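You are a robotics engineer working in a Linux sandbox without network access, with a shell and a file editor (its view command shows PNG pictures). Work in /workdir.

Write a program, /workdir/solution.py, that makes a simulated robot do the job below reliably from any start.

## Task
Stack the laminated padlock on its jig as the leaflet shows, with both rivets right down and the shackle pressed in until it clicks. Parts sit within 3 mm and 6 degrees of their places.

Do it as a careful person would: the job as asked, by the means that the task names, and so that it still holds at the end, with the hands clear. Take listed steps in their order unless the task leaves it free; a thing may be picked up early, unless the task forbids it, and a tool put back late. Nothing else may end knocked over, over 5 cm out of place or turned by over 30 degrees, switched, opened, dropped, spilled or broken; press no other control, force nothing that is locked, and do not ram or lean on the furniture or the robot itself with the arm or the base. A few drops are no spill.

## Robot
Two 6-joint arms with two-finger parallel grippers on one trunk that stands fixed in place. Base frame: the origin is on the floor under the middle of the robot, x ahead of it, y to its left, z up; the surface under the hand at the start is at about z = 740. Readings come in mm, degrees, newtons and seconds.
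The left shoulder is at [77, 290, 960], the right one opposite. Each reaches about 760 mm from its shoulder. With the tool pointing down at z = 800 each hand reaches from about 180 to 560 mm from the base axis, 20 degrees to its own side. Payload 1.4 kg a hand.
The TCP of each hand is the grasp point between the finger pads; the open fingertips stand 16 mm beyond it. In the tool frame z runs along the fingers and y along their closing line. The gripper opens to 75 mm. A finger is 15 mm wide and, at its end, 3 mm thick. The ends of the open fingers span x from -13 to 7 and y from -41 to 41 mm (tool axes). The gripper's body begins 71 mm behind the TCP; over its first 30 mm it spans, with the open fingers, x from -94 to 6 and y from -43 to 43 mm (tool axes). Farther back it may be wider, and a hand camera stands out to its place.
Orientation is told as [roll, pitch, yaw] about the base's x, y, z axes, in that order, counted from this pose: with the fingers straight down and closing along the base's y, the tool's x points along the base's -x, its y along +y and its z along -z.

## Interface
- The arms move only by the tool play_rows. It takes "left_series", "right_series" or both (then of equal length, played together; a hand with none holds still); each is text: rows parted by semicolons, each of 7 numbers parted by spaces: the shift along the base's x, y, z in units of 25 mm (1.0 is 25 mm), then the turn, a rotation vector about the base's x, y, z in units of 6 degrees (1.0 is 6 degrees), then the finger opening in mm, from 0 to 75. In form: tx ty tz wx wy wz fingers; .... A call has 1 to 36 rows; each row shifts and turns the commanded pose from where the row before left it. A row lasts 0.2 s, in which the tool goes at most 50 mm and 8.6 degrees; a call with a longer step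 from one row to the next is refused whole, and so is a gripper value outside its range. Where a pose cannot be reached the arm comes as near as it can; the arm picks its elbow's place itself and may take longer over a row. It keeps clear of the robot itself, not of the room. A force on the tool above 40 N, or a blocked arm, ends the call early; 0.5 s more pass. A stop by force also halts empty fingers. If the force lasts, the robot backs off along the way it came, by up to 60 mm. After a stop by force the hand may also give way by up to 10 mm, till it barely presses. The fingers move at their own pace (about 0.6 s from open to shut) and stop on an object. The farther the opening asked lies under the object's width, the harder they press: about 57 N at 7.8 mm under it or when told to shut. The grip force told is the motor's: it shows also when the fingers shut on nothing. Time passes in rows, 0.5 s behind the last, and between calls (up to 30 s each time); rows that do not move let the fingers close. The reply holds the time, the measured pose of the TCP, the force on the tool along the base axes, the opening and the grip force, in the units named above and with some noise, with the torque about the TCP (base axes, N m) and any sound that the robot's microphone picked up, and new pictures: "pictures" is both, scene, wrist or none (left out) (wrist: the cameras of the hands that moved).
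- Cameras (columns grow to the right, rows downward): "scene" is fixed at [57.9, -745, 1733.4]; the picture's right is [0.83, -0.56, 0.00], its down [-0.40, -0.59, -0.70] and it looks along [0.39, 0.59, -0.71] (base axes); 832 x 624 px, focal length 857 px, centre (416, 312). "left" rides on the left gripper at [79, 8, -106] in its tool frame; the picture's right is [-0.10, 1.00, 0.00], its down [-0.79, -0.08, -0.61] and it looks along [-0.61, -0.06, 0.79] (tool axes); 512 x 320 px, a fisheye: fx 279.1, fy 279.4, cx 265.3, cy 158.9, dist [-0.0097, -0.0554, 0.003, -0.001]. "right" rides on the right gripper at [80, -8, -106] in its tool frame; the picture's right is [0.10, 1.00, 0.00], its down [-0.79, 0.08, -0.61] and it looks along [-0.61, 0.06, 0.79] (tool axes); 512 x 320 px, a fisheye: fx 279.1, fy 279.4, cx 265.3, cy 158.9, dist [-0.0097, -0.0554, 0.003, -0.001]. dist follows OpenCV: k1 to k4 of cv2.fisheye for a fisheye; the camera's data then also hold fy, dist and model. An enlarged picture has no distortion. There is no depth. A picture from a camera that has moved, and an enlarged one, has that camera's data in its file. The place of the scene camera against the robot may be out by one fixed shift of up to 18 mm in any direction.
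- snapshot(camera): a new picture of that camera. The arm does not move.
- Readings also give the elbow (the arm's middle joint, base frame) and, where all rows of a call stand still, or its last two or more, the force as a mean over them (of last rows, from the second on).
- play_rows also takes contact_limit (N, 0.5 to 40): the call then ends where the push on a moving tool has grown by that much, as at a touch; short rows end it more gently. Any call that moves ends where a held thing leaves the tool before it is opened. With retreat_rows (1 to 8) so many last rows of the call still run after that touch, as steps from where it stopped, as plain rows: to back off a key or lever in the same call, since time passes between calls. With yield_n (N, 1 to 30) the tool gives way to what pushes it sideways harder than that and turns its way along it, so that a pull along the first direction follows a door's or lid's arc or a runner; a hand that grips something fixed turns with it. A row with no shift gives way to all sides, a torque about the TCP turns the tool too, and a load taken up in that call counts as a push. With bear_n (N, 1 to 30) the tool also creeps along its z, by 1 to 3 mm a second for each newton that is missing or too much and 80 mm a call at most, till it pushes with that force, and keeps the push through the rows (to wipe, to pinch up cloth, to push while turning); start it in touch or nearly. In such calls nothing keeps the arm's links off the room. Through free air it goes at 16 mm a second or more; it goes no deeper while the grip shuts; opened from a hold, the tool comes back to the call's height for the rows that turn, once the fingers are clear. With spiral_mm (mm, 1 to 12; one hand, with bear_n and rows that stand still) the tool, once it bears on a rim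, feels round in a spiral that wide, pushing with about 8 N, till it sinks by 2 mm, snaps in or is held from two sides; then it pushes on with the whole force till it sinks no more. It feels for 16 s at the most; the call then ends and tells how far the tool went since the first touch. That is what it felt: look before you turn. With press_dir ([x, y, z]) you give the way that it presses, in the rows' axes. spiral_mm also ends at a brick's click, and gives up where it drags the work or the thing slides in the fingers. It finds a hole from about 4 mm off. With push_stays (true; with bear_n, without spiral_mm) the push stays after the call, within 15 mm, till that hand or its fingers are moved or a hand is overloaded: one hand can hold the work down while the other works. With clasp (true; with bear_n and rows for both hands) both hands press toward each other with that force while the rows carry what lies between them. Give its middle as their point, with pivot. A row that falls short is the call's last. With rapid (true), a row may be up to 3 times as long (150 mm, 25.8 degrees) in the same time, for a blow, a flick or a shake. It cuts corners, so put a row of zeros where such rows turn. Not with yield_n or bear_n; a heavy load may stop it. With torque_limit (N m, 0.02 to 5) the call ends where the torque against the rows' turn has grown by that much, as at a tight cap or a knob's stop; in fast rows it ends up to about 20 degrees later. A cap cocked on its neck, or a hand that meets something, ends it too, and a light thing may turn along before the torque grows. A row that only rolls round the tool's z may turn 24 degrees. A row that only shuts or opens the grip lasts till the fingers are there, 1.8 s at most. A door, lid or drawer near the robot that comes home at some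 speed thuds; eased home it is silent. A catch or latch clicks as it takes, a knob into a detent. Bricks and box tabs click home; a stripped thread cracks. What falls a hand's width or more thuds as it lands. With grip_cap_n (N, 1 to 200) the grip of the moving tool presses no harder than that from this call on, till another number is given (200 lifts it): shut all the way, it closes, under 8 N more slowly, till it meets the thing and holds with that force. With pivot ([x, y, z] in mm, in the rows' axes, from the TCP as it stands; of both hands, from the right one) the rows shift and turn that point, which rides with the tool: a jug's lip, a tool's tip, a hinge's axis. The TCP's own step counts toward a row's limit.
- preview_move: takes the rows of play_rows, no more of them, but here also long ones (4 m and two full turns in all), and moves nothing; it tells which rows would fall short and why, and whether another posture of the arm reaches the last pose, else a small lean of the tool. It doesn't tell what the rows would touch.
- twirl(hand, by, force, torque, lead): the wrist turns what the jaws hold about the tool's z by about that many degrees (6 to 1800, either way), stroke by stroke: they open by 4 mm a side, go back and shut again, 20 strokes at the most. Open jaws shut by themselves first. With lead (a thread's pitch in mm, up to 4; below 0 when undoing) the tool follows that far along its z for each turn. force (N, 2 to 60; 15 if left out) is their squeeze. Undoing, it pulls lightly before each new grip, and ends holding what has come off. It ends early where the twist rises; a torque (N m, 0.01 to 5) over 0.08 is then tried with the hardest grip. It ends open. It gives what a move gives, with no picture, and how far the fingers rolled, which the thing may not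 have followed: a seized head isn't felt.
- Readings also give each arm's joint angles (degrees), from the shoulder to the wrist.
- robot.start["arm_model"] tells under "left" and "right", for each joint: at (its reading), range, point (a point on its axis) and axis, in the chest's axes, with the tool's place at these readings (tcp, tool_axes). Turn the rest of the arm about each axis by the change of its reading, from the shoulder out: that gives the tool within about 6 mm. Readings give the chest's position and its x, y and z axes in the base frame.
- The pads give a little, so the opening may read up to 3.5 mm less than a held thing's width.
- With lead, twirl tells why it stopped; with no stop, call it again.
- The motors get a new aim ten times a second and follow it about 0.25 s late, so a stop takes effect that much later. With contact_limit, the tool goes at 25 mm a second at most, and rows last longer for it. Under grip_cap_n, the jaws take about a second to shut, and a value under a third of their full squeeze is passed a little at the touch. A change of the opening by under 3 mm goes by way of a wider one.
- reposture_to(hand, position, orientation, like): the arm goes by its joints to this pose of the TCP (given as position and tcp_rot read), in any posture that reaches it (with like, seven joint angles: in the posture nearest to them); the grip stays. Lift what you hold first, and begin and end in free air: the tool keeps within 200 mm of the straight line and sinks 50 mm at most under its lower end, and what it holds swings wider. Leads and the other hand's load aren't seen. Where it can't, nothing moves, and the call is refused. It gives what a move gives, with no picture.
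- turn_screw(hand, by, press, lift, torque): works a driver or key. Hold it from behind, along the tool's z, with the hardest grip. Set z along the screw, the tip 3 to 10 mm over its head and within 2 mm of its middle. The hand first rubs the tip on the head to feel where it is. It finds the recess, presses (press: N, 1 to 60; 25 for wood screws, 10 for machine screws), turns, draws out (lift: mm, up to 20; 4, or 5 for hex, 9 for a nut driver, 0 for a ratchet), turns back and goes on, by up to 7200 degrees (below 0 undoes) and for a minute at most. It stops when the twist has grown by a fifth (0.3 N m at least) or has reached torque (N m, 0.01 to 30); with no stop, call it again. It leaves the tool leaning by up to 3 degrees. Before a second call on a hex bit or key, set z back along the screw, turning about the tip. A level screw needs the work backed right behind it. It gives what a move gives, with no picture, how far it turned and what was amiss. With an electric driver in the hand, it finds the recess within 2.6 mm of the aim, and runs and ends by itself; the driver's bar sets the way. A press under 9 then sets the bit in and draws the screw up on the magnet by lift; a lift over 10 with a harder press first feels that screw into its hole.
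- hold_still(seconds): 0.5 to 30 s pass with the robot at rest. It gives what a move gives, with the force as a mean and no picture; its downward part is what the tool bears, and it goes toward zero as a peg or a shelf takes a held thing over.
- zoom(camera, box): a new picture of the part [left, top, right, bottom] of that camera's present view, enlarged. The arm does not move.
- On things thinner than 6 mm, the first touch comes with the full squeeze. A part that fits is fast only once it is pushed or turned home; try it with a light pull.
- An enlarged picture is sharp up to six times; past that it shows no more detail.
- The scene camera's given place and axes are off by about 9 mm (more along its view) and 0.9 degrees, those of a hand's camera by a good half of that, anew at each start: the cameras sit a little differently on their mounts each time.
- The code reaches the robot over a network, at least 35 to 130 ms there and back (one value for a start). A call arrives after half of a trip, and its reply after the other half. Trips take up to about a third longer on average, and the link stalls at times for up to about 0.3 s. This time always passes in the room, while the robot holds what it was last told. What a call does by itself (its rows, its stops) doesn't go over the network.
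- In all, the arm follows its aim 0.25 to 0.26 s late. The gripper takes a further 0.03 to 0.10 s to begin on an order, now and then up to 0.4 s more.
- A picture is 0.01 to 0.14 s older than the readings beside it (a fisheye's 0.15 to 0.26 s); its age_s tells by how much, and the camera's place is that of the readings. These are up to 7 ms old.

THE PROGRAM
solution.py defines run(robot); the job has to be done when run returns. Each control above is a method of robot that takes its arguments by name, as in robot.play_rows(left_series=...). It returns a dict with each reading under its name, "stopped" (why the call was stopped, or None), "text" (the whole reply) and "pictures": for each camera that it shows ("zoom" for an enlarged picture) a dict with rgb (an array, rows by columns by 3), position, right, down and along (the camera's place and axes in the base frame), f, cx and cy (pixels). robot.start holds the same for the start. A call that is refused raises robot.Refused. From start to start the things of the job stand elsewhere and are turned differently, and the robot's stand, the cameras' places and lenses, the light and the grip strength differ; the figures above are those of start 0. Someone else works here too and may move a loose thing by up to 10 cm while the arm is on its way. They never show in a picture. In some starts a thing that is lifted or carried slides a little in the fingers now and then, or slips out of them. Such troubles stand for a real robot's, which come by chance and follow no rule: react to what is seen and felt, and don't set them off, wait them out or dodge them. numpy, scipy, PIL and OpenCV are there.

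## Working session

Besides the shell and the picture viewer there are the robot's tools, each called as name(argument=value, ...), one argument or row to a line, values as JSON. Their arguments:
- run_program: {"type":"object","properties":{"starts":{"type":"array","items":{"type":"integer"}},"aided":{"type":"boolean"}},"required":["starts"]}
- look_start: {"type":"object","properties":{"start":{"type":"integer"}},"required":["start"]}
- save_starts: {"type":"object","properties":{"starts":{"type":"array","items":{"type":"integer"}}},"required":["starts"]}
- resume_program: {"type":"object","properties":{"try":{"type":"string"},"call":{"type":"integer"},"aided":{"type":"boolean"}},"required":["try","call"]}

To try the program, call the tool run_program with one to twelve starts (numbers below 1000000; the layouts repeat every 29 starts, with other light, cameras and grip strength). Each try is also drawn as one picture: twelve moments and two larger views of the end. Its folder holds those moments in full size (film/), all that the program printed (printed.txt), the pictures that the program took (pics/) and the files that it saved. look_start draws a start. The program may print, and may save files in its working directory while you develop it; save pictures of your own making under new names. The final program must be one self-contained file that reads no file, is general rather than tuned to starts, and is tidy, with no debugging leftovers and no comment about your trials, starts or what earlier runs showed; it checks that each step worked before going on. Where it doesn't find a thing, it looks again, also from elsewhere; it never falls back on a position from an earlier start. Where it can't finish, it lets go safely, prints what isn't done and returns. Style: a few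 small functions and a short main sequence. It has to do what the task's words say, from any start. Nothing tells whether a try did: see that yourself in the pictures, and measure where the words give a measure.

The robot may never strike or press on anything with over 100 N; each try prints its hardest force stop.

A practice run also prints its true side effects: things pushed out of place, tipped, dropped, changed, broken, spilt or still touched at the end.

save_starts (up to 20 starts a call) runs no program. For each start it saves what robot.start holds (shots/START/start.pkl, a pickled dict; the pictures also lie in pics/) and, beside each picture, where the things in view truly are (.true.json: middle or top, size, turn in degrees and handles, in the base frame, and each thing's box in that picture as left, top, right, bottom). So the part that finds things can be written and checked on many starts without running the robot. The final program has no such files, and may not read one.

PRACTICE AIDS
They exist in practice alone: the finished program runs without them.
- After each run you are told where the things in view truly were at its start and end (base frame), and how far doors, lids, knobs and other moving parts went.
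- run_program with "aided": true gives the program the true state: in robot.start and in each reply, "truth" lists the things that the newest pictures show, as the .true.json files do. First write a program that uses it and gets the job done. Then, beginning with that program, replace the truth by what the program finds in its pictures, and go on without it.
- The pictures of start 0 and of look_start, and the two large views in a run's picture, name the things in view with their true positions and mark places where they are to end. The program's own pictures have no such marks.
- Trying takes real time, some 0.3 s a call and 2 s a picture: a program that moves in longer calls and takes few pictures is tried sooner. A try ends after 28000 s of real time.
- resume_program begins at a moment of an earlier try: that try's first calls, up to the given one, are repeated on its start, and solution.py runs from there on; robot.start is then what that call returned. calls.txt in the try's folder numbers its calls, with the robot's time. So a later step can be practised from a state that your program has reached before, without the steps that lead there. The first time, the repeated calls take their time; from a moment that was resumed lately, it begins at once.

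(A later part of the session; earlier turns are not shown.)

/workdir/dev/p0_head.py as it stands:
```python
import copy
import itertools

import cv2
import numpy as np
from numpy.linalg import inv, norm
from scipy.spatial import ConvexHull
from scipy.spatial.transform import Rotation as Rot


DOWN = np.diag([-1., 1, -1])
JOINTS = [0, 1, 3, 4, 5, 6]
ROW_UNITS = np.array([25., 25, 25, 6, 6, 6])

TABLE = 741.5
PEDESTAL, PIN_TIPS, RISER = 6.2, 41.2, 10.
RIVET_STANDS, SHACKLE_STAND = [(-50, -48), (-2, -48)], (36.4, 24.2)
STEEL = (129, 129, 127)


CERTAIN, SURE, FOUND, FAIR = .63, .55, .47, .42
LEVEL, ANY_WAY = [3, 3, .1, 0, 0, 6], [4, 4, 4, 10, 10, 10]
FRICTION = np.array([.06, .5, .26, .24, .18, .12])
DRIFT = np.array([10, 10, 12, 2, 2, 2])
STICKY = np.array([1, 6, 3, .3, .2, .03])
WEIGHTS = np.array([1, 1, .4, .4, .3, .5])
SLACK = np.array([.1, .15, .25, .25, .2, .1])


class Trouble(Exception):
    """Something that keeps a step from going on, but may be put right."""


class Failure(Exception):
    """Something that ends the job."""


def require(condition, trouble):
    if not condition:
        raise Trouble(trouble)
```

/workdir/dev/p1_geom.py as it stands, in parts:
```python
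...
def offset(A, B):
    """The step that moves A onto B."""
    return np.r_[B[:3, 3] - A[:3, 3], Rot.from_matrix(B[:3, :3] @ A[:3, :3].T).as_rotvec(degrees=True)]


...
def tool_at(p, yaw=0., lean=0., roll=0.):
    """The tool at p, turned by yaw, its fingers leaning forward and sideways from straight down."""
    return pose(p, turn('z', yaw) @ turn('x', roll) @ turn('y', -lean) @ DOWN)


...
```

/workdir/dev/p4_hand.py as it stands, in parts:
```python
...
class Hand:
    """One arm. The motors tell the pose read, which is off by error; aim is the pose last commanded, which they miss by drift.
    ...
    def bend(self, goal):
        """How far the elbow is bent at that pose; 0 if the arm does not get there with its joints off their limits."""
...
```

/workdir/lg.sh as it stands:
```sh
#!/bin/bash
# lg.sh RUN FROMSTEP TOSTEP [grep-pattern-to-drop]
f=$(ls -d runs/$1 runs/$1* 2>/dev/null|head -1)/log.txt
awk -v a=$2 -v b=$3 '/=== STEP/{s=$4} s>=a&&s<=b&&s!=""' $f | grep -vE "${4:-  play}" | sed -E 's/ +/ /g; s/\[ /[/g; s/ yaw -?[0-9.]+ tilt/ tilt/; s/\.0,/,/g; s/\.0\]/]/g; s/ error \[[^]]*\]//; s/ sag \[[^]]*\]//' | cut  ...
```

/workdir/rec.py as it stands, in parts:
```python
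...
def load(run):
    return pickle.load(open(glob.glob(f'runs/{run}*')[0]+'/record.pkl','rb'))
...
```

```bash
cd /workdir && cat dev/p6_bench.py dev/dbg.py dev/draw.py; cat v2.py
```

```text
class Bench:
    """The two hands, of which hand is at work, and all that is known about the things before them."""

    def __init__(self, robot):
        self.left, self.right = Hand(robot, 'left'), Hand(robot, 'right')
        self.hand = self.left
        self.jig, self.plate_tray, self.parts_tray = make_jig(), make_plate_tray(), make_parts_tray()
        self.plates = make_plates()
        self.smalls = [make_rivet(), make_rivet(), make_shackle(), make_cylinder(), make_bar()]
        self.stands = dict(zip(self.smalls, [*RIVET_STANDS, SHACKLE_STAND]))
        self.stack, self.things = [], [self.jig, self.plate_tray, self.parts_tray, *self.plates, *self.smalls]

    def near(self, point, reach, but=None):
        known = [thing for thing in self.things if thing.T is not None and thing is not but]
        return [thing for thing in known if norm(thing.T[:2, 3] - point[:2]) < reach + thing.length * .6]

    def depth(self):
        """From where to where the boards stand ahead of the robot."""
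        ahead = np.vstack([board.corners() for board in self.things[:3] if board.T is not None])[:, 0]
        return ahead.min(), ahead.max()

    def travel(self, hand, goal):
        """Takes the hand to goal, clear over all that stands between."""
        load = np.vstack([gripper_cloud(hand.grip), *([hand.part.corners(hand.hold)] if hand.part else [])])
        boxes = np.array([(body.corners.min(0), body.corners.max(0)) for body in bodies_of(self.near(goal[:3, 3], 600, hand.part))]).reshape(-1, 2, 3)
        line, levels = sweep(hand.T, goal), []
        for T in line:
            P = apply(T, load)
            over = ((P[:, None, :2] > boxes[:, 0, :2] - 25) & (P[:, None, :2] < boxes[:, 1, :2] + 25)).all(2)
            levels.append(T[2, 3] + max(0, ((over * boxes[:, 1, 2]).max(1, initial=TABLE) + 20 - P[:, 2]).max()))
        rising, falling = [np.maximum.accumulate(np.maximum(z, z[1:] + z[-1:])) for z in (levels, levels[::-1])]
        line = [raised(T, z - T[2, 3]) for T, z in zip(line, np.minimum(rising, falling[::-1]))]
        if min(hand.bend(line[-1]), hand.bend(goal)) < 22:
            raise Trouble(f'the {hand.side} arm cannot reach {goal[:3, 3].round()}')
        hand.go(*line, goal)

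    def park(self, hand):
        if hand.sign * hand.T[1, 3] < 290:
            self.travel(hand, tool_at((350, 310 * hand.sign, 920), 0, 15))

    def make_room(self, hand):
        """Sets that hand to work, with the other one out of its way."""
        self.park(self.left if hand is self.right else self.right)
        self.hand = hand
        return hand

    def side_of(self, point):
        return self.left if point[1] > self.jig.T[1, 3] else self.right

    def lookouts(self, hand, middle, first=0):
        """Takes the hand from one lookout over that place to the next."""
        for dx, dy, lean in np.roll([(0, 0, 15), (0, 60, 15), (0, -60, 20), (-70, 0, 10), (40, 0, 15)], -first, 0):
            goal = tool_at((np.clip(middle[0] - 91, 290, 460) + dx, middle[1] + dy * hand.sign, 950), 0, lean)
            if hand.bend(goal) > 25:
                self.travel(hand, goal)
                yield

    def locate(self, hand, view, things, cover=None, tries=2):
        """Sets the hand's error by known things in the view; cover may hide some of them. Each try searches wider."""
        tool, doubt = hand.T, 1.2 + min(norm(offset(hand.located_at, hand.read) * [1, 1, 1, 3, 3, 3]) / 25, 5)
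        buried = [thing for thing in self.stack if thing in self.plates][:-1]
        shapes = [placed(thing.stacked if thing in self.stack else thing.shape, thing.T) for thing in things if thing not in buried]
        edges = placed(behind(joined(*shapes), bodies_of(things)), inv(tool))(apply(inv(tool), view.T[:3, 3]))
        clear, T, quality = view.past(cover.bodies(), 1.5) if cover else view, tool, 0
        for wider, count in ((0, 4), (4, 8), (12, 12))[:tries]:
            if quality < SURE:
                found, better = seek(clear, joined(edges), tool, (doubt + wider) * np.array([1, 1, 1, .3, .3, .3]), count)
                T, quality = (found, better) if better > quality + .05 else (T, quality)
        DRAWN.append((joined(edges), T, copy.copy(clear))); log(' locate %.2f doubt %.1f' % (quality, doubt), offset(T, tool), 'twist %.3f' % hand.twist)  #D
        if quality < (FAIR if norm(offset(T, tool)[:3]) < 2 * doubt + 2 else SURE):
            return False
        hand.correct(view, T, tool)
        return True

    def overlook(self, hand, middle, reach, but):
        """A wide view about middle, by which the hand's error is set."""
        view = hand.look(box_about(middle, reach, reach))
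        self.locate(hand, view, self.near(middle, 1.5 * reach, but), hand.part, 3)
        show(view, DRAWN, 'overlook')  #D
        return view

    def find_board(self, hand, view, board, middle):
        """Finds a board anywhere in the view and sets the hand's error by it."""
        turns = turn('z', np.arange(-88, 91, 4)[:, None])
        starts = colour_matches(view, board, board.level, middle, 230)[:2] + outline_matches(view, board, board.level, middle, 200, turns)[:2]
        T, quality = best(seek(view, board.shape, T, [6, 6, 10, 3, 3, 3], 2) for T, _ in starts)
        show(view, [(board.shape, T)] if starts else [], f'{board.name} {quality:.2f}', between(pose(), T) if starts else '')  #D
        if quality < SURE:
            return False
        if board.T is None:
            board.T = pose([*T[:2, 3], board.level], turn('z', yaw_of(T)))
        hand.correct(view, T, board.T)
        return True

    def find_part(self, hand, view, part, middle, reach, seats=()):
        """Takes a close look at a part's stand, at these seats, and wherever it may lie loose within reach of middle."""
        others = self.near(middle, 1.5 * reach, part)
        solids, fits = bodies_of(others), []
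        outlines = [contour(corners) for solid in solids for corners in (solid.corners, solid.corners[len(solid.corners) // 2:])]
        known = behind(joined(*[placed(thing.shape, thing.T) for thing in others], *outlines), solids)
        screen = [prism(rectangle(500, 900, at=(self.depth()[1] + 530, 0)), 0, TABLE + 100)]
        view = view.without(known).past(solids + screen, -.8)
        stands = [self.parts_tray.T @ pose([*self.stands[part], 0])] if part in self.stands else []
        held = [(T, [1, 1, .5, 2.5, 2.5, 2], FAIR) for T in stands] + [(T, [1, 1, 3, 2, 2, 2], SURE) for T in seats]
        for T, give, enough in itertools.chain(held, ((T, None, CERTAIN) for T in sightings(view, part, middle, reach, solids))):
            close = hand.look(np.vstack([part.corners(T), box_about(apply(T, part.middle), 30, 30)])).past(screen, 0)
            if close.shows(part.corners(T)) and len(view.edges_of(part.shape, T)) > 20:
                close = close.without(known).past(solids, -.8)
                T, quality = seek(close, part.shape, T, give) if give else scrutinise(close, part, T, solids)
                fits.append((T, 1 if quality > enough else quality))
                show(close, [(part.shape, T)], f'{part.name} {quality:.2f}', apply(T, part.middle), 'tilt %.0f' % tilt_of(T), truth(part, T))  #D
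                if quality > enough:
                    break
        T, quality = best(fits)
        if quality > FOUND:
            part.T = T
        return quality > FOUND

    def survey(self, hand, tray, parts):
        """Finds the jig, a tray and the parts that belong on it."""
        middle = np.array([515, 90 * hand.sign - 40, TABLE])
        for _ in self.lookouts(hand, middle):
            view = hand.look(box_about(middle, 140, 220))
            if self.find_board(hand, view, self.jig, middle) and self.find_board(hand, view, tray, middle):
                view = self.overlook(hand, tray.T[:3, 3], 110, None)
                if all([self.find_part(hand, view, part, tray.T[:3, 3], 150) for part in parts if part.T is None]):
                    return
        raise Failure('not found: ' + ', '.join(thing.name for thing in (self.jig, tray, *parts) if thing.T is None))

    def search(self, part, place, seats, first):
        """Finds a part anew, first about that place and then farther off."""
        for middle in lifted(np.vstack([place[:2], disc(170, place[:2], 6)]), TABLE):
            hand = self.make_room(self.side_of(middle))
            for _ in self.lookouts(hand, middle, first):
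                if self.find_part(hand, self.overlook(hand, middle, 130, part), part, middle, 150, seats):
                    return
        raise Failure(f'the {part.name} is not found')

    def refit(self, view, part, shape, T, tight, loose, margin=.06):
        """The pose of the part's shape near T, its score, and whether it is far off; it takes a clearly better fit to believe that."""
        view = view.past(bodies_of(self.near(T[:3, 3], 60, part)), -.4)
        if len(view.edges_of(shape, T)) < 12:
            return T, FAIR, False
        close, quality = seek(view, shape, T, tight, 1)
        far, better = seek(view, shape, T, loose)
        log(' refit', part.name, '%.2f' % quality, between(T, close), '%.2f' % better, between(T, far))  #D
        DRAWN.append((shape, far if better > quality + margin else close, copy.copy(view)))  #D
        return (far, better - margin, True) if better - margin > quality else (close, quality, False)

    def watch_part(self, hand, part):
        """Looks at a loose part; renews the hand's error and the part's pose."""
        level = pose(apply(part.T, part.middle))
        view, own = hand.look(np.vstack([part.corners(), box_about(level[:3, 3], 22, 40)])), inv(level) @ part.T
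        self.locate(hand, view, self.near(level[:3, 3], 70, None if part in self.plates else part))
        T, quality, _ = self.refit(view, part, placed(part.shape, own), level, [1, 1, .1, .2, .2, 1.5], [4, 4, 1, 5, 5, 6])
        require(quality > part.faint, f'the {part.name} is not seen where it was')
        part.T = T @ own

    def watch_jig(self, hand, part):
        """A view of the stack and of a part held over it or left on it; renews the hand's error and its hold on the part."""
        view = hand.look(np.vstack([part.corners(), apply(self.jig.T, box_about([0, 0, PEDESTAL], *((24, 42) if hand.part else (44, 56))))]))
        if hand.part:
            T, quality, slid = self.refit(view, part, part.shape, hand.T @ hand.taken, [.7, .3, .7, .5, 2, .4], [4, 1, 4, 2, 10, 1.5], .1)
            require(quality > part.faint, f'the {part.name} is not seen in the fingers')
            part.T, hand.hold = T, inv(hand.T) @ T
            hand.taken = hand.hold if slid else hand.taken
        require(self.locate(hand, view, [self.jig, *self.stack], part), 'the jig is not seen where it should be')
        return view

    def watch_seat(self, hand, part):
        """Looks at a part left on the stack; renews its pose and tells whether it is seen there."""
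        part.T, quality, _ = self.refit(self.watch_jig(hand, part), part, part.stacked, part.T, [.4, .4, .5, .3, .3, .7], [.6, .6, 4, 4, 4, 2])
        return quality > part.faint + .1 * (not part.round)

import pickle, sys, time, traceback, os
np.set_printoptions(precision=2, suppress=True, linewidth=220, floatmode='fixed')
STATE = dict(n=0, calls=0, robot=None, first=0, truth={}); DRAWN = []; LOGF = open('log.txt', 'w'); RECORD = []; WATCH = []
def log(*a):
    print(f"[{STATE['calls']}]", *a, file=LOGF, flush=True)
def sound(reply):
    return 'SOUND ' + str(reply['heard']) if 'heard' in reply else ''
def truth(part, T):
    c = [t for t in STATE['truth'].get('now', []) if t['name'] == part.name]
    if not c or T is None: return ''
    t = min(c, key=lambda t: norm(np.array(t['centre'][:2]) - T[:2, 3]))
    return f"TRUE {t['centre']} yaw {t['yaw']} tilt {t['tilt']} z {t['foot_top_z']}"
def show(view, items, title, *more):
    log('PIC', STATE['n'], title, *more)
    cv2.imwrite(f"v{STATE['n']:03d}.jpg", draw(view, items, f"{STATE['n']} {title}")[..., ::-1], [cv2.IMWRITE_JPEG_QUALITY, 92]); STATE['n'] += 1
def snapshot_state(bench):
    return copy.deepcopy(dict(things=[t.T for t in bench.things], stack=[bench.things.index(t) for t in bench.stack],
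        hands=[{k: (bench.things.index(v) if k == 'part' and v else v) for k, v in h.__dict__.items() if k not in ('robot', 'reply', 'lens', 'model')} for h in (bench.left, bench.right)]))
def checkpoint(bench, k):
    if k < STATE['first']: return True
    if k >= STOP: raise SystemExit
    log('=== STEP', k, 'cpu %.0f' % time.process_time(), 't', bench.left.reply['t'], bench.right.reply['t']); pickle.dump((k, snapshot_state(bench), dict(STATE['robot'].start)), open(f'state{k}.pkl', 'wb'))
def resume(bench):
    k, s, _ = pickle.load(open(RESUME, 'rb')); STATE['first'] = k
    for t, T in zip(bench.things, s['things']): t.T = T
    bench.stack = [bench.things[i] for i in s['stack']]
    for h, d in zip((bench.left, bench.right), s['hands']):
        h.__dict__.update(d); h.part = None if d['part'] is None else bench.things[d['part']]
class Spy:
    def __init__(self, robot):
        self.robot, self.start, self.Refused = robot, robot.start, robot.Refused
        if RESUME: self.start = pickle.load(open(RESUME, 'rb'))[2]
    def __getattr__(self, name):
        def call(**k):
            r = getattr(self.robot, name)(**k); STATE['calls'] += 1
            RECORD.append((name, k, {a: b for a, b in r.items() if a not in ('pictures',)}))
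            if r.get('truth'): STATE['truth']['now'] = r['truth']['things'] if isinstance(r['truth'], dict) else r['truth']
            return r
        return call
real_look = Hand.look
def look(hand, points):
    STATE['view'] = real_look(hand, points); DRAWN.clear(); return STATE['view']
Hand.look = look
def watched(name):
    real = getattr(Bench, name)
    def watch(bench, hand, part):
        WATCH.append(dict(n=STATE['calls'], pic=STATE['n'], name=name, state=snapshot_state(bench), side=hand.side, part=bench.things.index(part)))
        try: return real(bench, hand, part)
        finally:
            if name != 'watch_jig' or hand.part: show(STATE['view'], DRAWN, part.name, 'at', between(bench.jig.T, part.T), truth(part, part.T))
    setattr(Bench, name, watch)
for name in ('watch_part', 'watch_jig', 'watch_seat'): watched(name)
real_find = Bench.find_part
def find_part(bench, hand, view, part, middle, reach, seats=()):
    WATCH.append(dict(n=STATE['calls'], pic=STATE['n'], name='find', state=snapshot_state(bench), side=hand.side, part=bench.things.index(part), viewT=view.T, middle=middle, seats=seats, wide=STATE['wide']))
    return real_find(bench, hand, view, part, middle, reach, seats)
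Bench.find_part = find_part
real_over = Bench.overlook
def overlook(bench, *a):
    STATE['wide'] = STATE['calls']; return real_over(bench, *a)
Bench.overlook = overlook
DROPPED = set()
def sabotage(bench, hand, step):
    k = bench.things.index(step.part)
    if k not in DROPS or k in DROPPED: return
    DROPPED.add(k); rng = np.random.default_rng(int(abs(hand.joints.sum()) * 1000))
    way = (step.seat() @ inv(hand.hold))[:3, 3] - hand.T[:3, 3]; way[2] = 0
    up = raised(hand.T, max(30, PIN_TIPS + 765 - step.part.corners()[:, 2].min()) + rng.uniform(0, 15)); hand.go(up); hand.go(pose(way * rng.uniform(.1, .95)) @ up)
    hand.fingers_to(min(hand.opening + 8, 75)); hand.go(raised(hand.T, 15)); hand.fingers_to(0); log('SABOTAGE', step.part.name)
    raise Trouble('dropped on purpose')
real_prepare = prepare
def prepare(bench):
    resume(bench) if RESUME else real_prepare(bench)
real_run = run
def run(robot):
    STATE['robot'] = Spy(robot)
    try: real_run(STATE['robot'])
    except SystemExit: pass
    except Exception as e:
        log(traceback.format_exc()); print(repr(e)[:200])
    pickle.dump((RECORD, {a: b for a, b in robot.start.items() if a != 'pictures'}), open('record.pkl', 'wb')); pickle.dump(WATCH, open('watch.pkl', 'wb'))
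    log('END cpu %.0f' % time.process_time())
def draw(v,items,txt=''):
    im=np.ascontiguousarray(v.rgb.copy())
    for it in items:
        shape,T=it[:2]; w=it[2] if len(it)>2 else v
        e=w.edges_of(shape,T)
        if not len(e): continue
        uv,n=w.project(e,T); o,s=w.match(uv,n,1.)
        for p,oo,ss in zip(uv,o,s):
            q=np.round(p).astype(int); im[q[1]:q[1]+1,q[0]-1:q[0]+2]=im[q[1]-1:q[1]+2,q[0]:q[0]+1]=(0,255,0) if ss*np.exp(-.5*(oo/.9)**2)>.3 else (255,0,0)
    for i,t in enumerate(txt.split('\n')): cv2.putText(im,t,(4,14+16*i),0,.5,(255,255,0))
    return im
# v2.py COLS SIZE run:idx ...
import sys,cv2,glob,numpy as np
from show import mont
ims=[]
for a in sys.argv[3:]:
    r,ii=a.split(':'); r=r.replace('s','_start')
    for i in ii.split(','):
        for k in range(int(i.split('-')[0]),int(i.split('-')[-1])+1):
            im=cv2.imread(f'runs/{r}/v{k:03d}.jpg')
            if im is not None: ims.append(im[...,::-1])
mont(ims,int(sys.argv[1]),size=int(sys.argv[2]))
```

```bash
cd /workdir && ls runs | tail -8; for s in 31 2 29; do echo "## $s"; cat runs/028_start$s/printed.txt | head -20 | cut -c1-140; done
```

```text
027_start39
027_start40
028_start12
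028_start2
028_start29
028_start31
028_start33
028_start8
## 31
Trying again: dropped on purpose.
Trying again: the right arm cannot reach [ 366.00 -150.00  784.00].
Trying again: the right arm cannot reach [ 366.00 -150.00  784.00].
Trying again: the right arm cannot reach [ 366.00 -150.00  784.00].
Trying again: the right arm cannot reach [ 366.00 -150.00  784.00].
Trying again: the right arm cannot reach [ 366.00 -150.00  784.00].
Trying again: the right arm cannot reach [ 366.00 -150.00  784.00].
Trying again: the right arm cannot reach [ 366.00 -150.00  784.00].
Trying again: the right arm cannot reach [ 366.00 -150.00  784.00].
Trying again: the right arm cannot reach [ 366.00 -150.00  784.00].
Trying again: the right arm cannot reach [ 366.00 -150.00  784.00].
Stopped: the lock cylinder could not be fitted. Not fitted: lock cylinder, core plate, core plate, latch plate, locking bar, shackle plate, 
The right hand stays where it is: the right arm cannot reach [ 366.00 -150.00  784.00].
## 2
Trying again: dropped on purpose.
Trying again: the right arm cannot reach [ 364.00 -150.00  785.00].
Trying again: the right arm cannot reach [ 364.00 -150.00  785.00].
Trying again: the right arm cannot reach [ 364.00 -150.00  785.00].
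Trying again: the right arm cannot reach [ 364.00 -150.00  785.00].
Trying again: the right arm cannot reach [ 364.00 -150.00  785.00].
Trying again: the right arm cannot reach [ 364.00 -150.00  785.00].
Trying again: the right arm cannot reach [ 364.00 -150.00  785.00].
Trying again: the right arm cannot reach [ 364.00 -150.00  785.00].
Trying again: the right arm cannot reach [ 364.00 -150.00  785.00].
Stopped: the lock cylinder could not be fitted. Not fitted: lock cylinder, core plate, core plate, latch plate, locking bar, shackle plate, 
The right hand stays where it is: the right arm cannot reach [ 364.00 -150.00  785.00].
## 29
Trying again: dropped on purpose.
Trying again: the right arm fell short.
Trying again: the right arm fell short.
Trying again: the right arm fell short.
Trying again: the right arm fell short.
Trying again: the right arm fell short.
Trying again: the right arm fell short.
Trying again: the right arm fell short.
Trying again: the right arm fell short.
Trying again: the right arm fell short.
Stopped: the lock cylinder could not be fitted. Not fitted: lock cylinder, core plate, core plate, latch plate, locking bar, shackle plate, 
The right hand stays where it is: the right arm fell short.
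```

```bash
cd /workdir && ./lg.sh 028_start31 2 2 '  play| settle| locate|overlook|feed|sightings|scrutinise| refit| at \[' | head -30;  echo; ./lg.sh 028_start29 2 2 '  play| settle| locate|overlook|feed|sightings|scrutinise| refit| at \[' | head -30
```

```text
[91] === STEP 2 cpu 44 t 121.4 49.3
[91] plan lock cylinder right direct cost 0.0 own lean 20 tool [20.00 0.00 -0.15] open 26.8 foot 7.0
[103] gripped 14.6 [0.78 -0.71 0.37 -0.21 0.46 -0.25]
[108] SABOTAGE lock cylinder
[108] TROUBLE dropped on purpose
[115] PIC 48 lock cylinder 0.56 [501.18 -151.12 755.60] tilt 90 TRUE [505, -153, 756] tilt 90 z [747, 765]
[116] PIC 49 lock cylinder 0.53 [500.85 -151.39 756.00] tilt 90 TRUE [505, -153, 756] tilt 90 z [747, 765]
[117] PIC 50 lock cylinder 0.41 [527.69 -341.18 749.70] tilt 86 TRUE [505, -153, 756] tilt 90 z [747, 765]
[118] PIC 51 lock cylinder 0.30 [505.14 -326.78 749.40] tilt 90 TRUE [505, -153, 756] tilt 90 z [747, 765]
[118] plan lock cylinder right rough cost 16.8 own lean 45 tool [45.00 -0.00 -7.54] open 26.8 foot 10.5
[134] gripped 14.3 [-0.65 -0.04 -0.09 -1.32 -0.52 0.22]
[135] lay down lock cylinder cost 5.1 [-30.00 0.00 -0.00] part tilt 15
[135] TROUBLE the right arm cannot reach [366.00 -150.00 784.00]
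[136] lay down lock cylinder cost 5.1 [-30.00 0.00 -0.00] part tilt 15
[136] TROUBLE the right arm cannot reach [366.00 -150.00 784.00]
[137] lay down lock cylinder cost 5.1 [-30.00 0.00 -0.00] part tilt 15
[137] TROUBLE the right arm cannot reach [366.00 -150.00 784.00]
[138] lay down lock cylinder cost 5.1 [-30.00 0.00 -0.00] part tilt 15
[138] TROUBLE the right arm cannot reach [366.00 -150.00 784.00]
[139] lay down lock cylinder cost 5.1 [-30.00 0.00 -0.00] part tilt 15
[139] TROUBLE the right arm cannot reach [366.00 -150.00 784.00]
[140] lay down lock cylinder cost 5.1 [-30.00 0.00 -0.00] part tilt 15
[140] TROUBLE the right arm cannot reach [366.00 -150.00 784.00]
[141] lay down lock cylinder cost 5.1 [-30.00 0.00 -0.00] part tilt 15
[141] TROUBLE the right arm cannot reach [366.00 -150.00 784.00]
[142] lay down lock cylinder cost 5.1 [-30.00 0.00 -0.00] part tilt 15
[142] TROUBLE the right arm cannot reach [366.00 -150.00 784.00]
[143] lay down lock cylinder cost 5.1 [-30.00 0.00 -0.00] part tilt 15
[143] TROUBLE the right arm cannot reach [366.00 -150.00 784.00]
[144] lay down lock cylinder cost 5.1 [-30.00 0.00 -0.00] part tilt 15

[90] === STEP 2 cpu 44 t 118.8 48.8
[90] plan lock cylinder right direct cost 0.4 own lean 18 tool [20.00 -0.57 1.90] open 26.8 foot 7.1
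[103] gripped 14.5 [0.57 -0.46 -0.09 0.38 -0.72 -0.37]
[108] SABOTAGE lock cylinder
[108] TROUBLE dropped on purpose
[115] PIC 48 lock cylinder 0.59 [510.79 -129.43 749.00] tilt 90 TRUE [495, -123, 748] tilt 90 z [739, 757]
[116] PIC 49 lock cylinder 0.56 [510.33 -129.48 749.40] tilt 90 TRUE [495, -123, 748] tilt 90 z [739, 757]
[117] PIC 50 lock cylinder 0.17 [597.64 -139.45 756.13] tilt 88 TRUE [495, -123, 748] tilt 90 z [739, 757]
[118] PIC 51 lock cylinder 0.15 [579.64 -140.63 756.00] tilt 90 TRUE [495, -123, 748] tilt 90 z [739, 757]
[118] plan lock cylinder right rough cost 25.0 own lean 70 tool [20.00 -10.00 -30.41] open 21.8 foot 8.4
[130] gripped 14.3 [0.90 0.12 1.14 -0.35 -0.46 0.24]
[131] lay down lock cylinder cost 9.2 [18.00 0.00 100.00] part tilt 88
[142] PIC 59 lock cylinder 0.62 [353.92 -150.85 749.00] tilt 90 TRUE [334, -130, 748] tilt 90 z [738, 758]
[143] PIC 60 lock cylinder 0.62 [353.63 -150.89 749.40] tilt 90 TRUE [334, -130, 748] tilt 90 z [738, 758]
[144] PIC 61 lock cylinder 0.11 [506.27 -261.87 756.00] tilt 90 TRUE [334, -130, 748] tilt 90 z [738, 758]
[145] PIC 62 lock cylinder 0.15 [491.66 -131.23 749.40] tilt 90 TRUE [334, -130, 748] tilt 90 z [738, 758]
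[145] plan lock cylinder right rough cost 20.8 own lean 55 tool [-35.00 0.00 100.29] open 26.8 foot 1.5
[157] gripped 14.2 [0.78 0.04 -0.45 1.10 -1.57 -0.05]
[158] lay down lock cylinder cost 4.5 [42.00 0.00 -0.00] part tilt 15
[159] TROUBLE the right arm fell short
[160] lay down lock cylinder cost 4.5 [42.00 0.00 -0.00] part tilt 15
[161] TROUBLE the right arm fell short
[162] lay down lock cylinder cost 4.5 [42.00 0.00 -0.00] part tilt 15
[163] TROUBLE the right arm fell short
[164] lay down lock cylinder cost 4.5 [42.00 0.00 -0.00] part tilt 15
[165] TROUBLE the right arm fell short
[166] lay down lock cylinder cost 4.5 [42.00 0.00 -0.00] part tilt 15
[167] TROUBLE the right arm fell short
[168] lay down lock cylinder cost 4.5 [42.00 0.00 -0.00] part tilt 15
[169] TROUBLE the right arm fell short
```

```bash
cd /workdir && python - <<'E'
import pickle,numpy as np
R,S=pickle.load(open('runs/028_start29/record.pkl','rb'))
for i in (156,157,158,159):
    n,k,r=R[i]
    print(i,n,{a:(b if len(str(b))<300 else str(b)[:300]+'...'+str(len(b.split(';')))) for a,b in k.items()})
    print('   ',r['text'][:420].replace('\n',' | '))
    print('   ',r['right_joint angles'],r['right_position'],r['right_tcp_rot'])
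print(S['arm_model']['right']['range'],S['arm_model']['left']['range'])
R,S=pickle.load(open('runs/028_start33/record.pkl','rb'))
for i,(n,k,r) in enumerate(R):
    if 'out of reach' in r['text']:
        print(i,r['text'][:260].replace('\n',' | '),r['left_joint angles'],r['left_position'],r['left_tcp_rot'])
E
```

```text
156 play_rows {'right_series': '0.00000 0.00000 0.00000 0.00000 0.00000 0.00000 0.00000;0.00000 0.00000 0.00000 0.00000 0.00000 0.00000 0.00000;0.00000 0.00000 0.00000 0.00000 0.00000 0.00000 0.00000'}
    t: 241.7 | left_position: [368.6, 325.3, 925.0] | left_tcp_rot: [-4.1, -16.1, 1.1] | left_wrist_force: [0.4, 0.6, -0.2] | left_mean force: [0.14, -0.08, -0.15] | left_moment: [0.0, 0.0, 0.02] | left_opening: 73.0 | left_gripper_force: 0.1 | left_joint angles: [-7.0, 4.5, 0.0, 111.9, 47.9, 84.3, -5.7] | left_elbow: [95.3, 305.9, 1221.8] | right_position: [323.9, -121.0, 756.3] | right_tcp_rot: [-0.8, 31.0, 95.3] | right_wrist_force: [-0.1, -
    [50.3, 54.2, 0.0, 92.0, 56.3, 112.0, -40.8] [323.9, -121.0, 756.3] [-0.8, 31.0, 95.3]
157 play_rows {'right_series': '0.00000 0.00000 0.00000 0.00000 0.00000 0.00000 0.00000;0.00000 0.00000 0.00000 0.00000 0.00000 0.00000 0.00000;0.00000 0.00000 0.00000 0.00000 0.00000 0.00000 0.00000'}
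    t: 242.9 | left_position: [368.6, 325.3, 925.0] | left_tcp_rot: [-4.1, -16.1, 1.1] | left_wrist_force: [0.8, 0.5, 0.6] | left_mean force: [0.17, -0.09, -0.04] | left_moment: [0.01, -0.03, 0.03] | left_opening: 73.0 | left_gripper_force: 0.2 | left_joint angles: [-7.0, 4.5, 0.0, 111.9, 47.9, 84.3, -5.7] | left_elbow: [95.3, 305.9, 1221.8] | right_position: [323.9, -121.0, 756.2] | right_tcp_rot: [-0.8, 31.0, 95.3] | right_wrist_force: [0.2, 
    [50.3, 54.2, 0.0, 92.0, 56.3, 112.0, -40.8] [323.9, -121.0, 756.2] [-0.8, 31.0, 95.3]
158 play_rows {'right_series': '0.01600 0.01049 0.52171 0.02857 -0.02183 0.00315 0.00000;0.01600 0.01049 0.52171 0.02857 -0.02183 0.00315 0.00000;-0.00351 0.00440 0.00030 0.40375 0.02158 -0.51710 0.00000;-0.00351 0.00440 0.00030 0.40375 0.02158 -0.51710 0.00000;-0.00351 0.00440 0.00030 0.40375 0.02158 -0.51710 0.00000;-0.01110 -0....36'}
    t: 250.5 | left_position: [368.6, 325.3, 925.0] | left_tcp_rot: [-4.1, -16.1, 1.1] | left_wrist_force: [0.2, -0.2, -0.3] | left_moment: [-0.01, 0.0, -0.01] | left_opening: 73.0 | left_gripper_force: 0.0 | left_joint angles: [-7.0, 4.5, 0.0, 111.9, 47.9, 84.3, -5.7] | left_elbow: [95.3, 305.9, 1221.8] | right_position: [313.9, -128.3, 777.5] | right_tcp_rot: [2.4, -32.3, 6.2] | right_wrist_force: [1.3, 0.9, -1.3] | right_moment: [0.02, 0.04,
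    [38.0, 13.8, 0.0, 146.5, -9.8, 104.2, 27.3] [313.9, -128.3, 777.5] [2.4, -32.3, 6.2]
159 play_rows {'right_series': '0.00000 0.00000 0.00000 0.00000 0.00000 0.00000 0.00000;0.00000 0.00000 0.00000 0.00000 0.00000 0.00000 0.00000;0.00000 0.00000 0.00000 0.00000 0.00000 0.00000 0.00000'}
    t: 251.7 | left_position: [368.6, 325.3, 925.0] | left_tcp_rot: [-4.1, -16.1, 1.1] | left_wrist_force: [-0.9, 0.2, -0.3] | left_mean force: [0.25, -0.05, -0.16] | left_moment: [0.03, -0.01, 0.02] | left_opening: 73.0 | left_gripper_force: 0.0 | left_joint angles: [-7.0, 4.5, 0.0, 111.9, 47.9, 84.3, -5.7] | left_elbow: [95.3, 305.9, 1221.8] | right_position: [313.8, -128.3, 777.5] | right_tcp_rot: [2.4, -32.3, 6.2] | right_wrist_force: [2.1,
    [38.1, 13.8, 0.0, 146.5, -9.8, 104.2, 27.3] [313.8, -128.3, 777.5] [2.4, -32.3, 6.2]
[[-148.0, 173.0], [-88.0, 118.0], [0.0, 0.0], [2.0, 175.0], [-88.0, 88.0], [2.0, 178.0], [-118.0, 118.0]] [[-148.0, 173.0], [-88.0, 118.0], [0.0, 0.0], [2.0, 175.0], [-88.0, 88.0], [2.0, 178.0], [-118.0, 118.0]]
716 t: 945.6 | left_position: [391.7, -107.4, 805.8] | left_tcp_rot: [-1.5, 11.1, 37.2] | left_wrist_force: [2.1, -0.7, -1.2] | left_moment: [-0.02, 0.07, -0.02] | left_opening: 42.6 | left_gripper_force: 55.6 | left_joint angles: [42.7, 78.4, 0.0, 20.5, 81.6, 78.8, 79.9] | left_ [42.7, 78.4, 0.0, 20.5, 81.6, 78.8, 79.9] [391.7, -107.4, 805.8] [-1.5, 11.1, 37.2]
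718 t: 948.0 | left_position: [394.6, -102.4, 809.1] | left_tcp_rot: [-1.4, 7.0, 34.6] | left_wrist_force: [-0.4, 0.8, -1.0] | left_moment: [0.0, 0.04, 0.06] | left_opening: 42.6 | left_gripper_force: 56.0 | left_joint angles: [43.3, 78.6, 0.0, 18.1, 83.4, 82.8, 78.0] | left_elbo [43.3, 78.6, 0.0, 18.1, 83.4, 82.8, 78.0] [394.6, -102.4, 809.1] [-1.4, 7.0, 34.6]
720 t: 952.1 | left_position: [395.3, -62.8, 804.5] | left_tcp_rot: [-4.4, 8.2, 6.6] | left_wrist_force: [1.2, -0.9, -0.8] | left_moment: [-0.12, -0.15, 0.01] | left_opening: 42.6 | left_gripper_force: 55.7 | left_joint angles: [40.5, 78.9, 0.0, 19.0, 84.4, 81.0, 47.3] | left_elb [40.5, 78.9, 0.0, 19.0, 84.4, 81.0, 47.3] [395.3, -62.8, 804.5] [-4.4, 8.2, 6.6]
722 t: 955.3 | left_position: [384.2, -42.9, 795.1] | left_tcp_rot: [-3.1, 11.0, -1.6] | left_wrist_force: [0.6, -0.9, -1.4] | left_moment: [-0.09, -0.11, -0.01] | left_opening: 42.6 | left_gripper_force: 55.9 | left_joint angles: [40.1, 78.3, 0.0, 23.3, 85.1, 80.8, 38.2] | left_ [40.1, 78.3, 0.0, 23.3, 85.1, 80.8, 38.2] [384.2, -42.9, 795.1] [-3.1, 11.0, -1.6]
724 t: 958.8 | left_position: [370.0, -9.3, 791.8] | left_tcp_rot: [-1.6, 14.8, -14.8] | left_wrist_force: [-1.8, 0.8, -1.7] | left_moment: [0.02, -0.08, 0.05] | left_opening: 42.6 | left_gripper_force: 55.9 | left_joint angles: [39.7, 75.8, 0.0, 30.6, 86.5, 82.4, 24.2] | left_el [39.7, 75.8, 0.0, 30.6, 86.5, 82.4, 24.2] [370.0, -9.3, 791.8] [-1.6, 14.8, -14.8]
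```

```bash
cd /workdir && python - <<'E'
import pickle,numpy as np
R,S=pickle.load(open('runs/028_start29/record.pkl','rb'))
for i in (158,159):
    t=R[i][2]['text']; print(t[t.find('right_elbow'):][:700].replace('\n',' | '))
R,S=pickle.load(open('runs/028_start33/record.pkl','rb'))
for i in (716,724):
    t=R[i][2]['text']; print(t[t.find('right_elbow'):][:700].replace('\n',' | '))
E
./lg.sh 028_start33 10 10 '  play| settle| locate|overlook|feed|sightings|scrutinise| refit| at \[' | head -60
```

```text
right_elbow: [124.6, -251.1, 1217.0] | right hand out of reach, approached as far as the arm can: row 32 (row 32: the arm would meet the robot's body; short by 1.0 mm and 4.0 degrees) | right joints allow a turn about the tool's z of: [0.0, -150.0] | chest position: [0.1, -0.2, 960.1] | chest axes: [[1.0, 0.0, 0.0], [0.0, 1.0, 0.0], [0.0, 0.0, 1.0]]
right_elbow: [124.6, -251.1, 1217.0] | right joints allow a turn about the tool's z of: [0.0, -150.0] | chest position: [0.1, -0.2, 960.1] | chest axes: [[1.0, 0.0, 0.0], [0.0, 1.0, 0.0], [0.0, 0.0, 1.0]]
right_elbow: [81.4, -301.4, 1225.8] | left joints allow a turn about the tool's z of: [0.0, -30.0] | chest position: [0.1, 0.1, 959.9] | chest axes: [[1.0, 0.0, 0.0], [0.0, 1.0, 0.0], [0.0, 0.0, 1.0]]
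right_elbow: [81.4, -301.4, 1225.8] | left joints allow a turn about the tool's z of: [10.0, -90.0] | chest position: [0.1, 0.1, 959.9] | chest axes: [[1.0, 0.0, 0.0], [0.0, 1.0, 0.0], [0.0, 0.0, 1.0]]
[639] === STEP 10 cpu 195 t 792.2 825.2
[639] plan shackle right direct cost 0.5 own lean 20 tool [20.00 2.45 -1.03] open 54.4 foot 34.0
[648] gripped 42.3 [0.31 -0.05 0.41 0.05 0.77 -0.08]
[653] SABOTAGE shackle
[653] TROUBLE dropped on purpose
[660] PIC 219 shackle 0.07 [562.36 -191.75 778.03] tilt 1 TRUE [505, -182, 753] tilt 90 z [748, 758]
[666] PIC 221 shackle 0.07 [562.00 -191.77 778.00] tilt 1 TRUE [505, -182, 753] tilt 90 z [748, 758]
[669] PIC 222 shackle 0.71 [503.19 -187.64 755.37] tilt 90 TRUE [505, -182, 753] tilt 90 z [748, 758]
[669] plan shackle right rough cost 17.2 own lean 83 tool [15.00 -0.07 -7.13] open 20.3 foot 56.1
[680] gripped 10.4 [0.08 -0.01 0.01 -0.27 -0.99 0.05]
[681] lay down shackle cost 18.8 [18.00 0.00 120.00] part tilt 89
[691] PIC 229 shackle 0.05 [562.07 -191.29 778.01] tilt 0 TRUE [361, -137, 745] tilt 90 z [740, 749]
[692] PIC 230 shackle 0.76 [359.34 -145.49 746.59] tilt 89 TRUE [361, -137, 745] tilt 90 z [740, 749]
[692] plan shackle left direct cost 9.5 own lean 54 tool [-35.00 0.56 51.82] open 54.4 foot 28.5
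[716] gripped 42.6 [0.07 -0.50 -0.64 1.57 -0.93 0.50]
[717] TROUBLE the left arm fell short
[719] TROUBLE the left arm fell short
[720] lay down shackle cost 11.2 [-30.00 0.00 -100.00] part tilt 85
[721] TROUBLE the left arm fell short
[722] lay down shackle cost 11.2 [-30.00 0.00 -100.00] part tilt 85
[723] TROUBLE the left arm fell short
[724] lay down shackle cost 11.2 [-30.00 0.00 -100.00] part tilt 85
[725] TROUBLE the left arm fell short
[726] lay down shackle cost 11.2 [-30.00 0.00 -100.00] part tilt 85
[740] PIC 238 shackle 0.74 [360.71 151.43 746.35] tilt 89 TRUE [358, 155, 745] tilt 90 z [740, 749]
[740] plan shackle left direct cost 7.1 own lean 56 tool [-35.00 -1.14 -99.83] open 54.4 foot 28.5
[765] gripped 42.6 [-0.69 -1.64 -1.09 -0.08 -1.11 0.22]
[794] seated True [0.11 0.16 0.13 -0.04 0.06 0.31]
[795] END cpu 245
```

```bash
cd /workdir && cp solution.py /tmp/sol_dev.py && (cat dev/p0_head.py dev/p1_geom.py dev/p2_fit.py dev/p3_shapes.py dev/p4_hand.py | grep -v '#D$'; cat <<'E'
import pickle
def run(robot):
    rng = np.random.default_rng(0); out = []
    for side in ('right', 'left'):
        h = Hand(robot, side)
        for k in range(260):
            goal = tool_at((rng.uniform(290, 420), h.sign * rng.uniform(-20, 280), rng.uniform(750, 820)), rng.uniform(-120, 120), rng.uniform(-35, 48))
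            mid = tool_at(((goal[0, 3] + 400) / 2, (goal[1, 3] + h.sign * 250) / 2, 880), 0, 10)
            rows = ';'.join(' '.join(f'{v:.5f}' for v in [*offset(a, b) / ROW_UNITS, 75]) for a, b in ((h.aim, mid), (mid, goal)))
            r = robot.preview_move(**{side + '_series': rows})
            out.append((side, goal, h.bend(goal), r['text']))
            if k < 4: print(h.bend(goal), {a: b for a, b in r.items() if a != 'text'}, r['text'][:500])
    pickle.dump(out, open('prev.pkl', 'wb'))
E
) > solution.py
```

```text
(no output)
```

run_program(
  starts=[0],
  aided=true,
)

```text
start 0: the program ran to its end; ended at 31 s after 520 calls; force stops 0; side effects: none; picture: runs/029_start0/film.png
truly, at the start (base frame, mm): keyhole plate middle [462.0, 70.0, 760.0], turned -90.0 degrees; core plate middle [462.0, 166.0, 760.0], turned -90.0 degrees; core plate middle [590.0, 70.0, 760.0], turned -90.0 degrees; core plate middle [526.0, 166.0, 760.0], turned -90.0 degrees; latch plate middle [590.0, 166.0, 760.0], turned -90.0 degrees; shackle plate middle [526.0, 70.0, 760.0], turned -90.0 degrees; lock cylinder middle [521.0, -189.0, 758.0], turned -115.0 degrees; locking bar middle [478.0, -208.0, 760.0], turned -86.0 degrees; rivet middle [476.0, -255.0, 765.0], turned -90.0 degrees; rivet middle [524.0, -255.0, 765.0], turned -90.0 degrees; shackle middle [562.0, -184.0, 780.0], turned -90.0 degrees; lock case middle [458.0, -384.0, 761.0], turned -86.0 degrees; dead bolt middle [536.0, -374.0, 757.0], turned -90.0 degrees; cover plate middle [608.0, -384.0, 759.0], turned -90.0 degrees; bolt keep middle [536.0, -458.0, 758.0], turned -90.0 degrees
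truly, at the end (base frame, mm): keyhole plate middle [462.0, 70.0, 760.0], turned -90.0 degrees; core plate middle [462.0, 166.0, 760.0], turned -90.0 degrees; core plate middle [590.0, 70.0, 760.0], turned -90.0 degrees; core plate middle [526.0, 166.0, 760.0], turned -90.0 degrees; latch plate middle [590.0, 166.0, 760.0], turned -90.0 degrees; shackle plate middle [526.0, 70.0, 760.0], turned -90.0 degrees; lock cylinder middle [521.0, -189.0, 758.0], turned -115.0 degrees; locking bar middle [478.0, -208.0, 760.0], turned -86.0 degrees; rivet middle [476.0, -255.0, 765.0], turned -90.0 degrees; rivet middle [524.0, -255.0, 765.0], turned -90.0 degrees; shackle middle [562.0, -184.0, 780.0], turned -90.0 degrees; lock case middle [458.0, -384.0, 761.0], turned -86.0 degrees; dead bolt middle [536.0, -374.0, 757.0], turned -90.0 degrees; cover plate middle [608.0, -384.0, 759.0], turned -90.0 degrees; bolt keep middle [536.0, -458.0, 758.0], turned -90.0 degrees
re': [608.0, -384.0, 759.0], 'size': [100.0, 60.0, 2.0], 'yaw': -90.0, 'tilt': 0, 'foot_top_z': [758.0, 760.0]}, {'name': 'bolt keep', 'centre': [536.0, -458.0, 758.0], 'size': [22.0, 60.0, 21.0], 'yaw': -90.0, 'tilt': 0, 'foot_top_z': [748.0, 769.0]}], 'pictures': {}} every row is in reach
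76.27796368975797 {'stopped': None, 'every row is in reach': '', 'truth': [{'name': 'keyhole plate', 'centre': [462.0, 70.0, 760.0], 'size': [64.0, 33.0, 5.0], 'yaw': -90.0, 'tilt': 0, 'foot_top_z': [758.0, 763.0]}, {'name': 'core plate', 'centre': [462.0, 166.0, 760.0], 'size': [64.0, 33.0, 5.0], 'yaw': -90.0, 'tilt': 0, 'foot_top_z': [758.0, 763.0]}, {'name': 'core plate', 'centre': [590.0, 70.0, 760.0], 'size': [64.0, 33.0, 5.0], 'yaw': -90.0, 'tilt': 0, 'foot_top_z': [758.0, 763.0]}, {'name': 'core plate', 'centre': [526.0, 166.0, 760.0], 'size': [64.0, 33.0, 5.0], 'yaw': -90.0, 'tilt': 0, 'foot_top_z': [758.0, 763.0]}, {'name': 'latch plate', 'centre': [590.0, 166.0, 760.0], 'size': [64.0, 33.0, 5.0], 'yaw': -90.0, 'tilt': 0, 'foot_top_z': [758.0, 763.0]}, {'name': 'shackle plate', 'centre': [526.0, 70.0, 760.0], 'size': [64.0, 33.0, 5.0], 'yaw': -90.0, 'tilt': 0, 'foot_top_z': [758.0, 763.0]}, {'name': 'lock cylinder', 'centre': [521.0, -189.0, 758.0], 'size': [16.0, 16.0, 20.0], 'yaw': -115.0, 'tilt': 0, 'foot_top_z': [748.0, 768.0]}, {'name': 'locking bar', 'centre': [478.0, -208.0, 760.0], 'size': [23.0, 14.0, 5.0], 'yaw': -86.0, 'tilt': 0, 'foot_top_z': [758.0, 763.0]}, {'name': 'rivet', 'centre': [476.0, -255.0, 765.0], 'size': [8.0, 8.0, 34.0], 'yaw': -90.0, 'tilt': 0, 'foot_top_z': [748.0, 782.0]}, {'name': 'rivet', 'centre': [524.0, -255.0, 765.0], 'size': [8.0, 8.0, 34.0], 'yaw': -90.0, 'tilt': 0, 'foot_top_z': [748.0, 782.0]}, {'name': 'shackle', 'centre': [562.0, -184.0, 780.0], 'size': [44.0, 10.0, 65.0], 'yaw': -90.0, 'tilt': 3, 'foot_top_z': [746.0, 813.0]}, {'name': 'lock case', 'centre': [458.0, -384.0, 761.0], 'size': [100.0, 60.0, 26.0], 'yaw': -86.0, 'tilt': 0, 'foot_top_z': [748.0, 774.0]}, {'name': 'dead bolt', 'centre': [536.0, -374.0, 757.0],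 'size': [100.0, 20.0, 18.0], 'yaw': -90.0, 'tilt': 0, 'foot_top_z': [748.0, 766.0]}, {'name': 'cover plate', 'centre': [608.0, -384.0, 759.0], 'size': [100.0, 60.0, 2.0], 'yaw': -90.0, 'tilt': 0, 'foot_top_z': [758.0, 760.0]}, {'name': 'bolt keep', 'centre': [536.0, -458.0, 758.0], 'size': [22.0, 60.0, 21.0], 'yaw': -90.0, 'tilt': 0, 'foot_top_z': [748.0, 769.0]}], 'pictures': {}} every row is in reach
```

```bash
cd /workdir && cp /tmp/sol_dev.py solution.py && python - <<'E'
import pickle,numpy as np,re,collections
D=pickle.load(open('runs/029_start0/prev.pkl','rb'))
c=collections.Counter(re.sub(r'[-\d.]+','#',t)[:230] for s,g,b,t in D)
for k,v in c.most_common(12): print(v,k)
np.set_printoptions(precision=0,suppress=True)
rows=[]
for s,g,b,t in D:
    bad='row 2' in t or 'rows' in t
    sign=1 if s=='left' else -1
    w=g[:3,3]-186*g[:3,2]
    rows.append((bad,'body' in t,b,w[0],w[1]*sign,w[2]))
A=np.array(rows,float)
print('bend0 & ok',((A[:,2]==0)&(A[:,0]==0)).sum(),'bend>24 & bad',((A[:,2]>24)&(A[:,0]==1)).sum())
print(A[(A[:,2]>24)&(A[:,0]==1)])
ok=A[(A[:,0]==0)]; print(ok[np.argsort(ok[:,3])][:14])
E
```

```text
410 every row is in reach
25 left hand would fall short: row # (row #: joint # at its end (# is at the shoulder); short by # mm and # degrees; no clear posture reaches the last pose from here; it does with the tool turned by [#, #, #] degrees about the base a
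19 right hand would fall short: row # (row #: joint # at its end (# is at the shoulder); short by # mm and # degrees; no clear posture reaches the last pose from here)
16 left hand would fall short: row # (row #: joint # at its end (# is at the shoulder); short by # mm and # degrees; no clear posture reaches the last pose from here)
14 right hand would fall short: row # (row #: the arm would meet the other arm; short by # mm and # degrees; no clear posture reaches the last pose from here; it does with the tool turned by [#, #, #] degrees about the base axes)
13 right hand would fall short: row # (row #: joint # at its end (# is at the shoulder); short by # mm and # degrees; no clear posture reaches the last pose from here; it does with the tool turned by [#, #, #] degrees about the base 
12 left hand would fall short: row # (row #: the arm would meet the other arm; short by # mm and # degrees; no clear posture reaches the last pose from here; it does with the tool turned by [#, #, #] degrees about the base axes)
7 right hand would fall short: row # (row #: the arm would meet the robot's body; short by # mm and # degrees; no clear posture reaches the last pose from here; it does with the tool turned by [#, #, #] degrees about the base axes)
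2 right hand would fall short: row # (row #: the arm would meet the other arm; short by # mm and # degrees; no clear posture reaches the last pose from here)
1 left hand would fall short: row # (row #: joint #, # at its end (# is at the shoulder); short by # mm and # degrees; no clear posture reaches the last pose from here)
1 left hand would fall short: row # (row #: the arm would meet the other arm; short by # mm and # degrees; no clear posture reaches the last pose from here)
bend0 & ok 18 bend>24 & bad 28
[[   1.    0.   83.  344.    9.  987.]
 [   1.    0.   88.  311.  -43.  962.]
 [   1.    0.   83.  383.   23.  985.]
 [   1.    1.  121.  176.   -5.  916.]
 [   1.    1.  142.  195.   98.  944.]
 [   1.    1.  127.  194.   31.  953.]
 [   1.    1.  157.  203.  210.  925.]
 [   1.    0.   80.  325.   -8. 1002.]
 [   1.    0.   93.  317.   14.  945.]
 [   1.    1.  140.  209.  107.  954.]
 [   1.    1.  112.  191.  -23.  948.]
 [   1.    0.  110.  215.  -27.  939.]
 [   1.    0.   56.  371.  -10.  952.]
 [   1.    0.   96.  301.  -21.  973.]
 [   1.    0.   89.  296.  -61.  921.]
 [   1.    0.   91.  331.   16.  947.]
 [   1.    0.   48.  328.  -92.  931.]
 [   1.    0.   74.  305.  -30.  925.]
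 [   1.    0.   72.  329.  -13.  957.]
 [   1.    0.   73.  349.  -39.  958.]
 [   1.    0.   39.  412.  -17. 1002.]
 [   1.    0.   86.  267.  -84.  938.]
 [   1.    0.   81.  365.   22. 1003.]
 [   1.    0.   62.  352.  -22.  973.]
 [   1.    0.   59.  407.   -5.  960.]
 [   1.    0.   81.  298.  -12.  964.]
 [   1.    0.   77.  311.  -21.  980.]
 [   1.    0.   69.  265.  -72.  966.]]
[[  0.   0. 169. 189. 281. 935.]
 [  0.   0. 147. 199. 115. 936.]
 [  0.   0. 124. 205.   9. 904.]
 [  0.   0. 133. 208.  58. 942.]
 [  0.   0. 157. 214. 261. 963.]
 [  0.   0. 155. 216. 200. 955.]
 [  0.   0. 160. 218. 339. 943.]
 [  0.   0. 132. 222.  72. 957.]
 [  0.   0. 144. 226. 137. 930.]
 [  0.   0. 107. 228. -28. 963.]
 [  0.   0. 126. 229.  33. 933.]
 [  0.   0. 128. 231.  36. 903.]
 [  0.   0. 153. 231. 219. 922.]
 [  0.   0. 146. 232. 176. 966.]]
```

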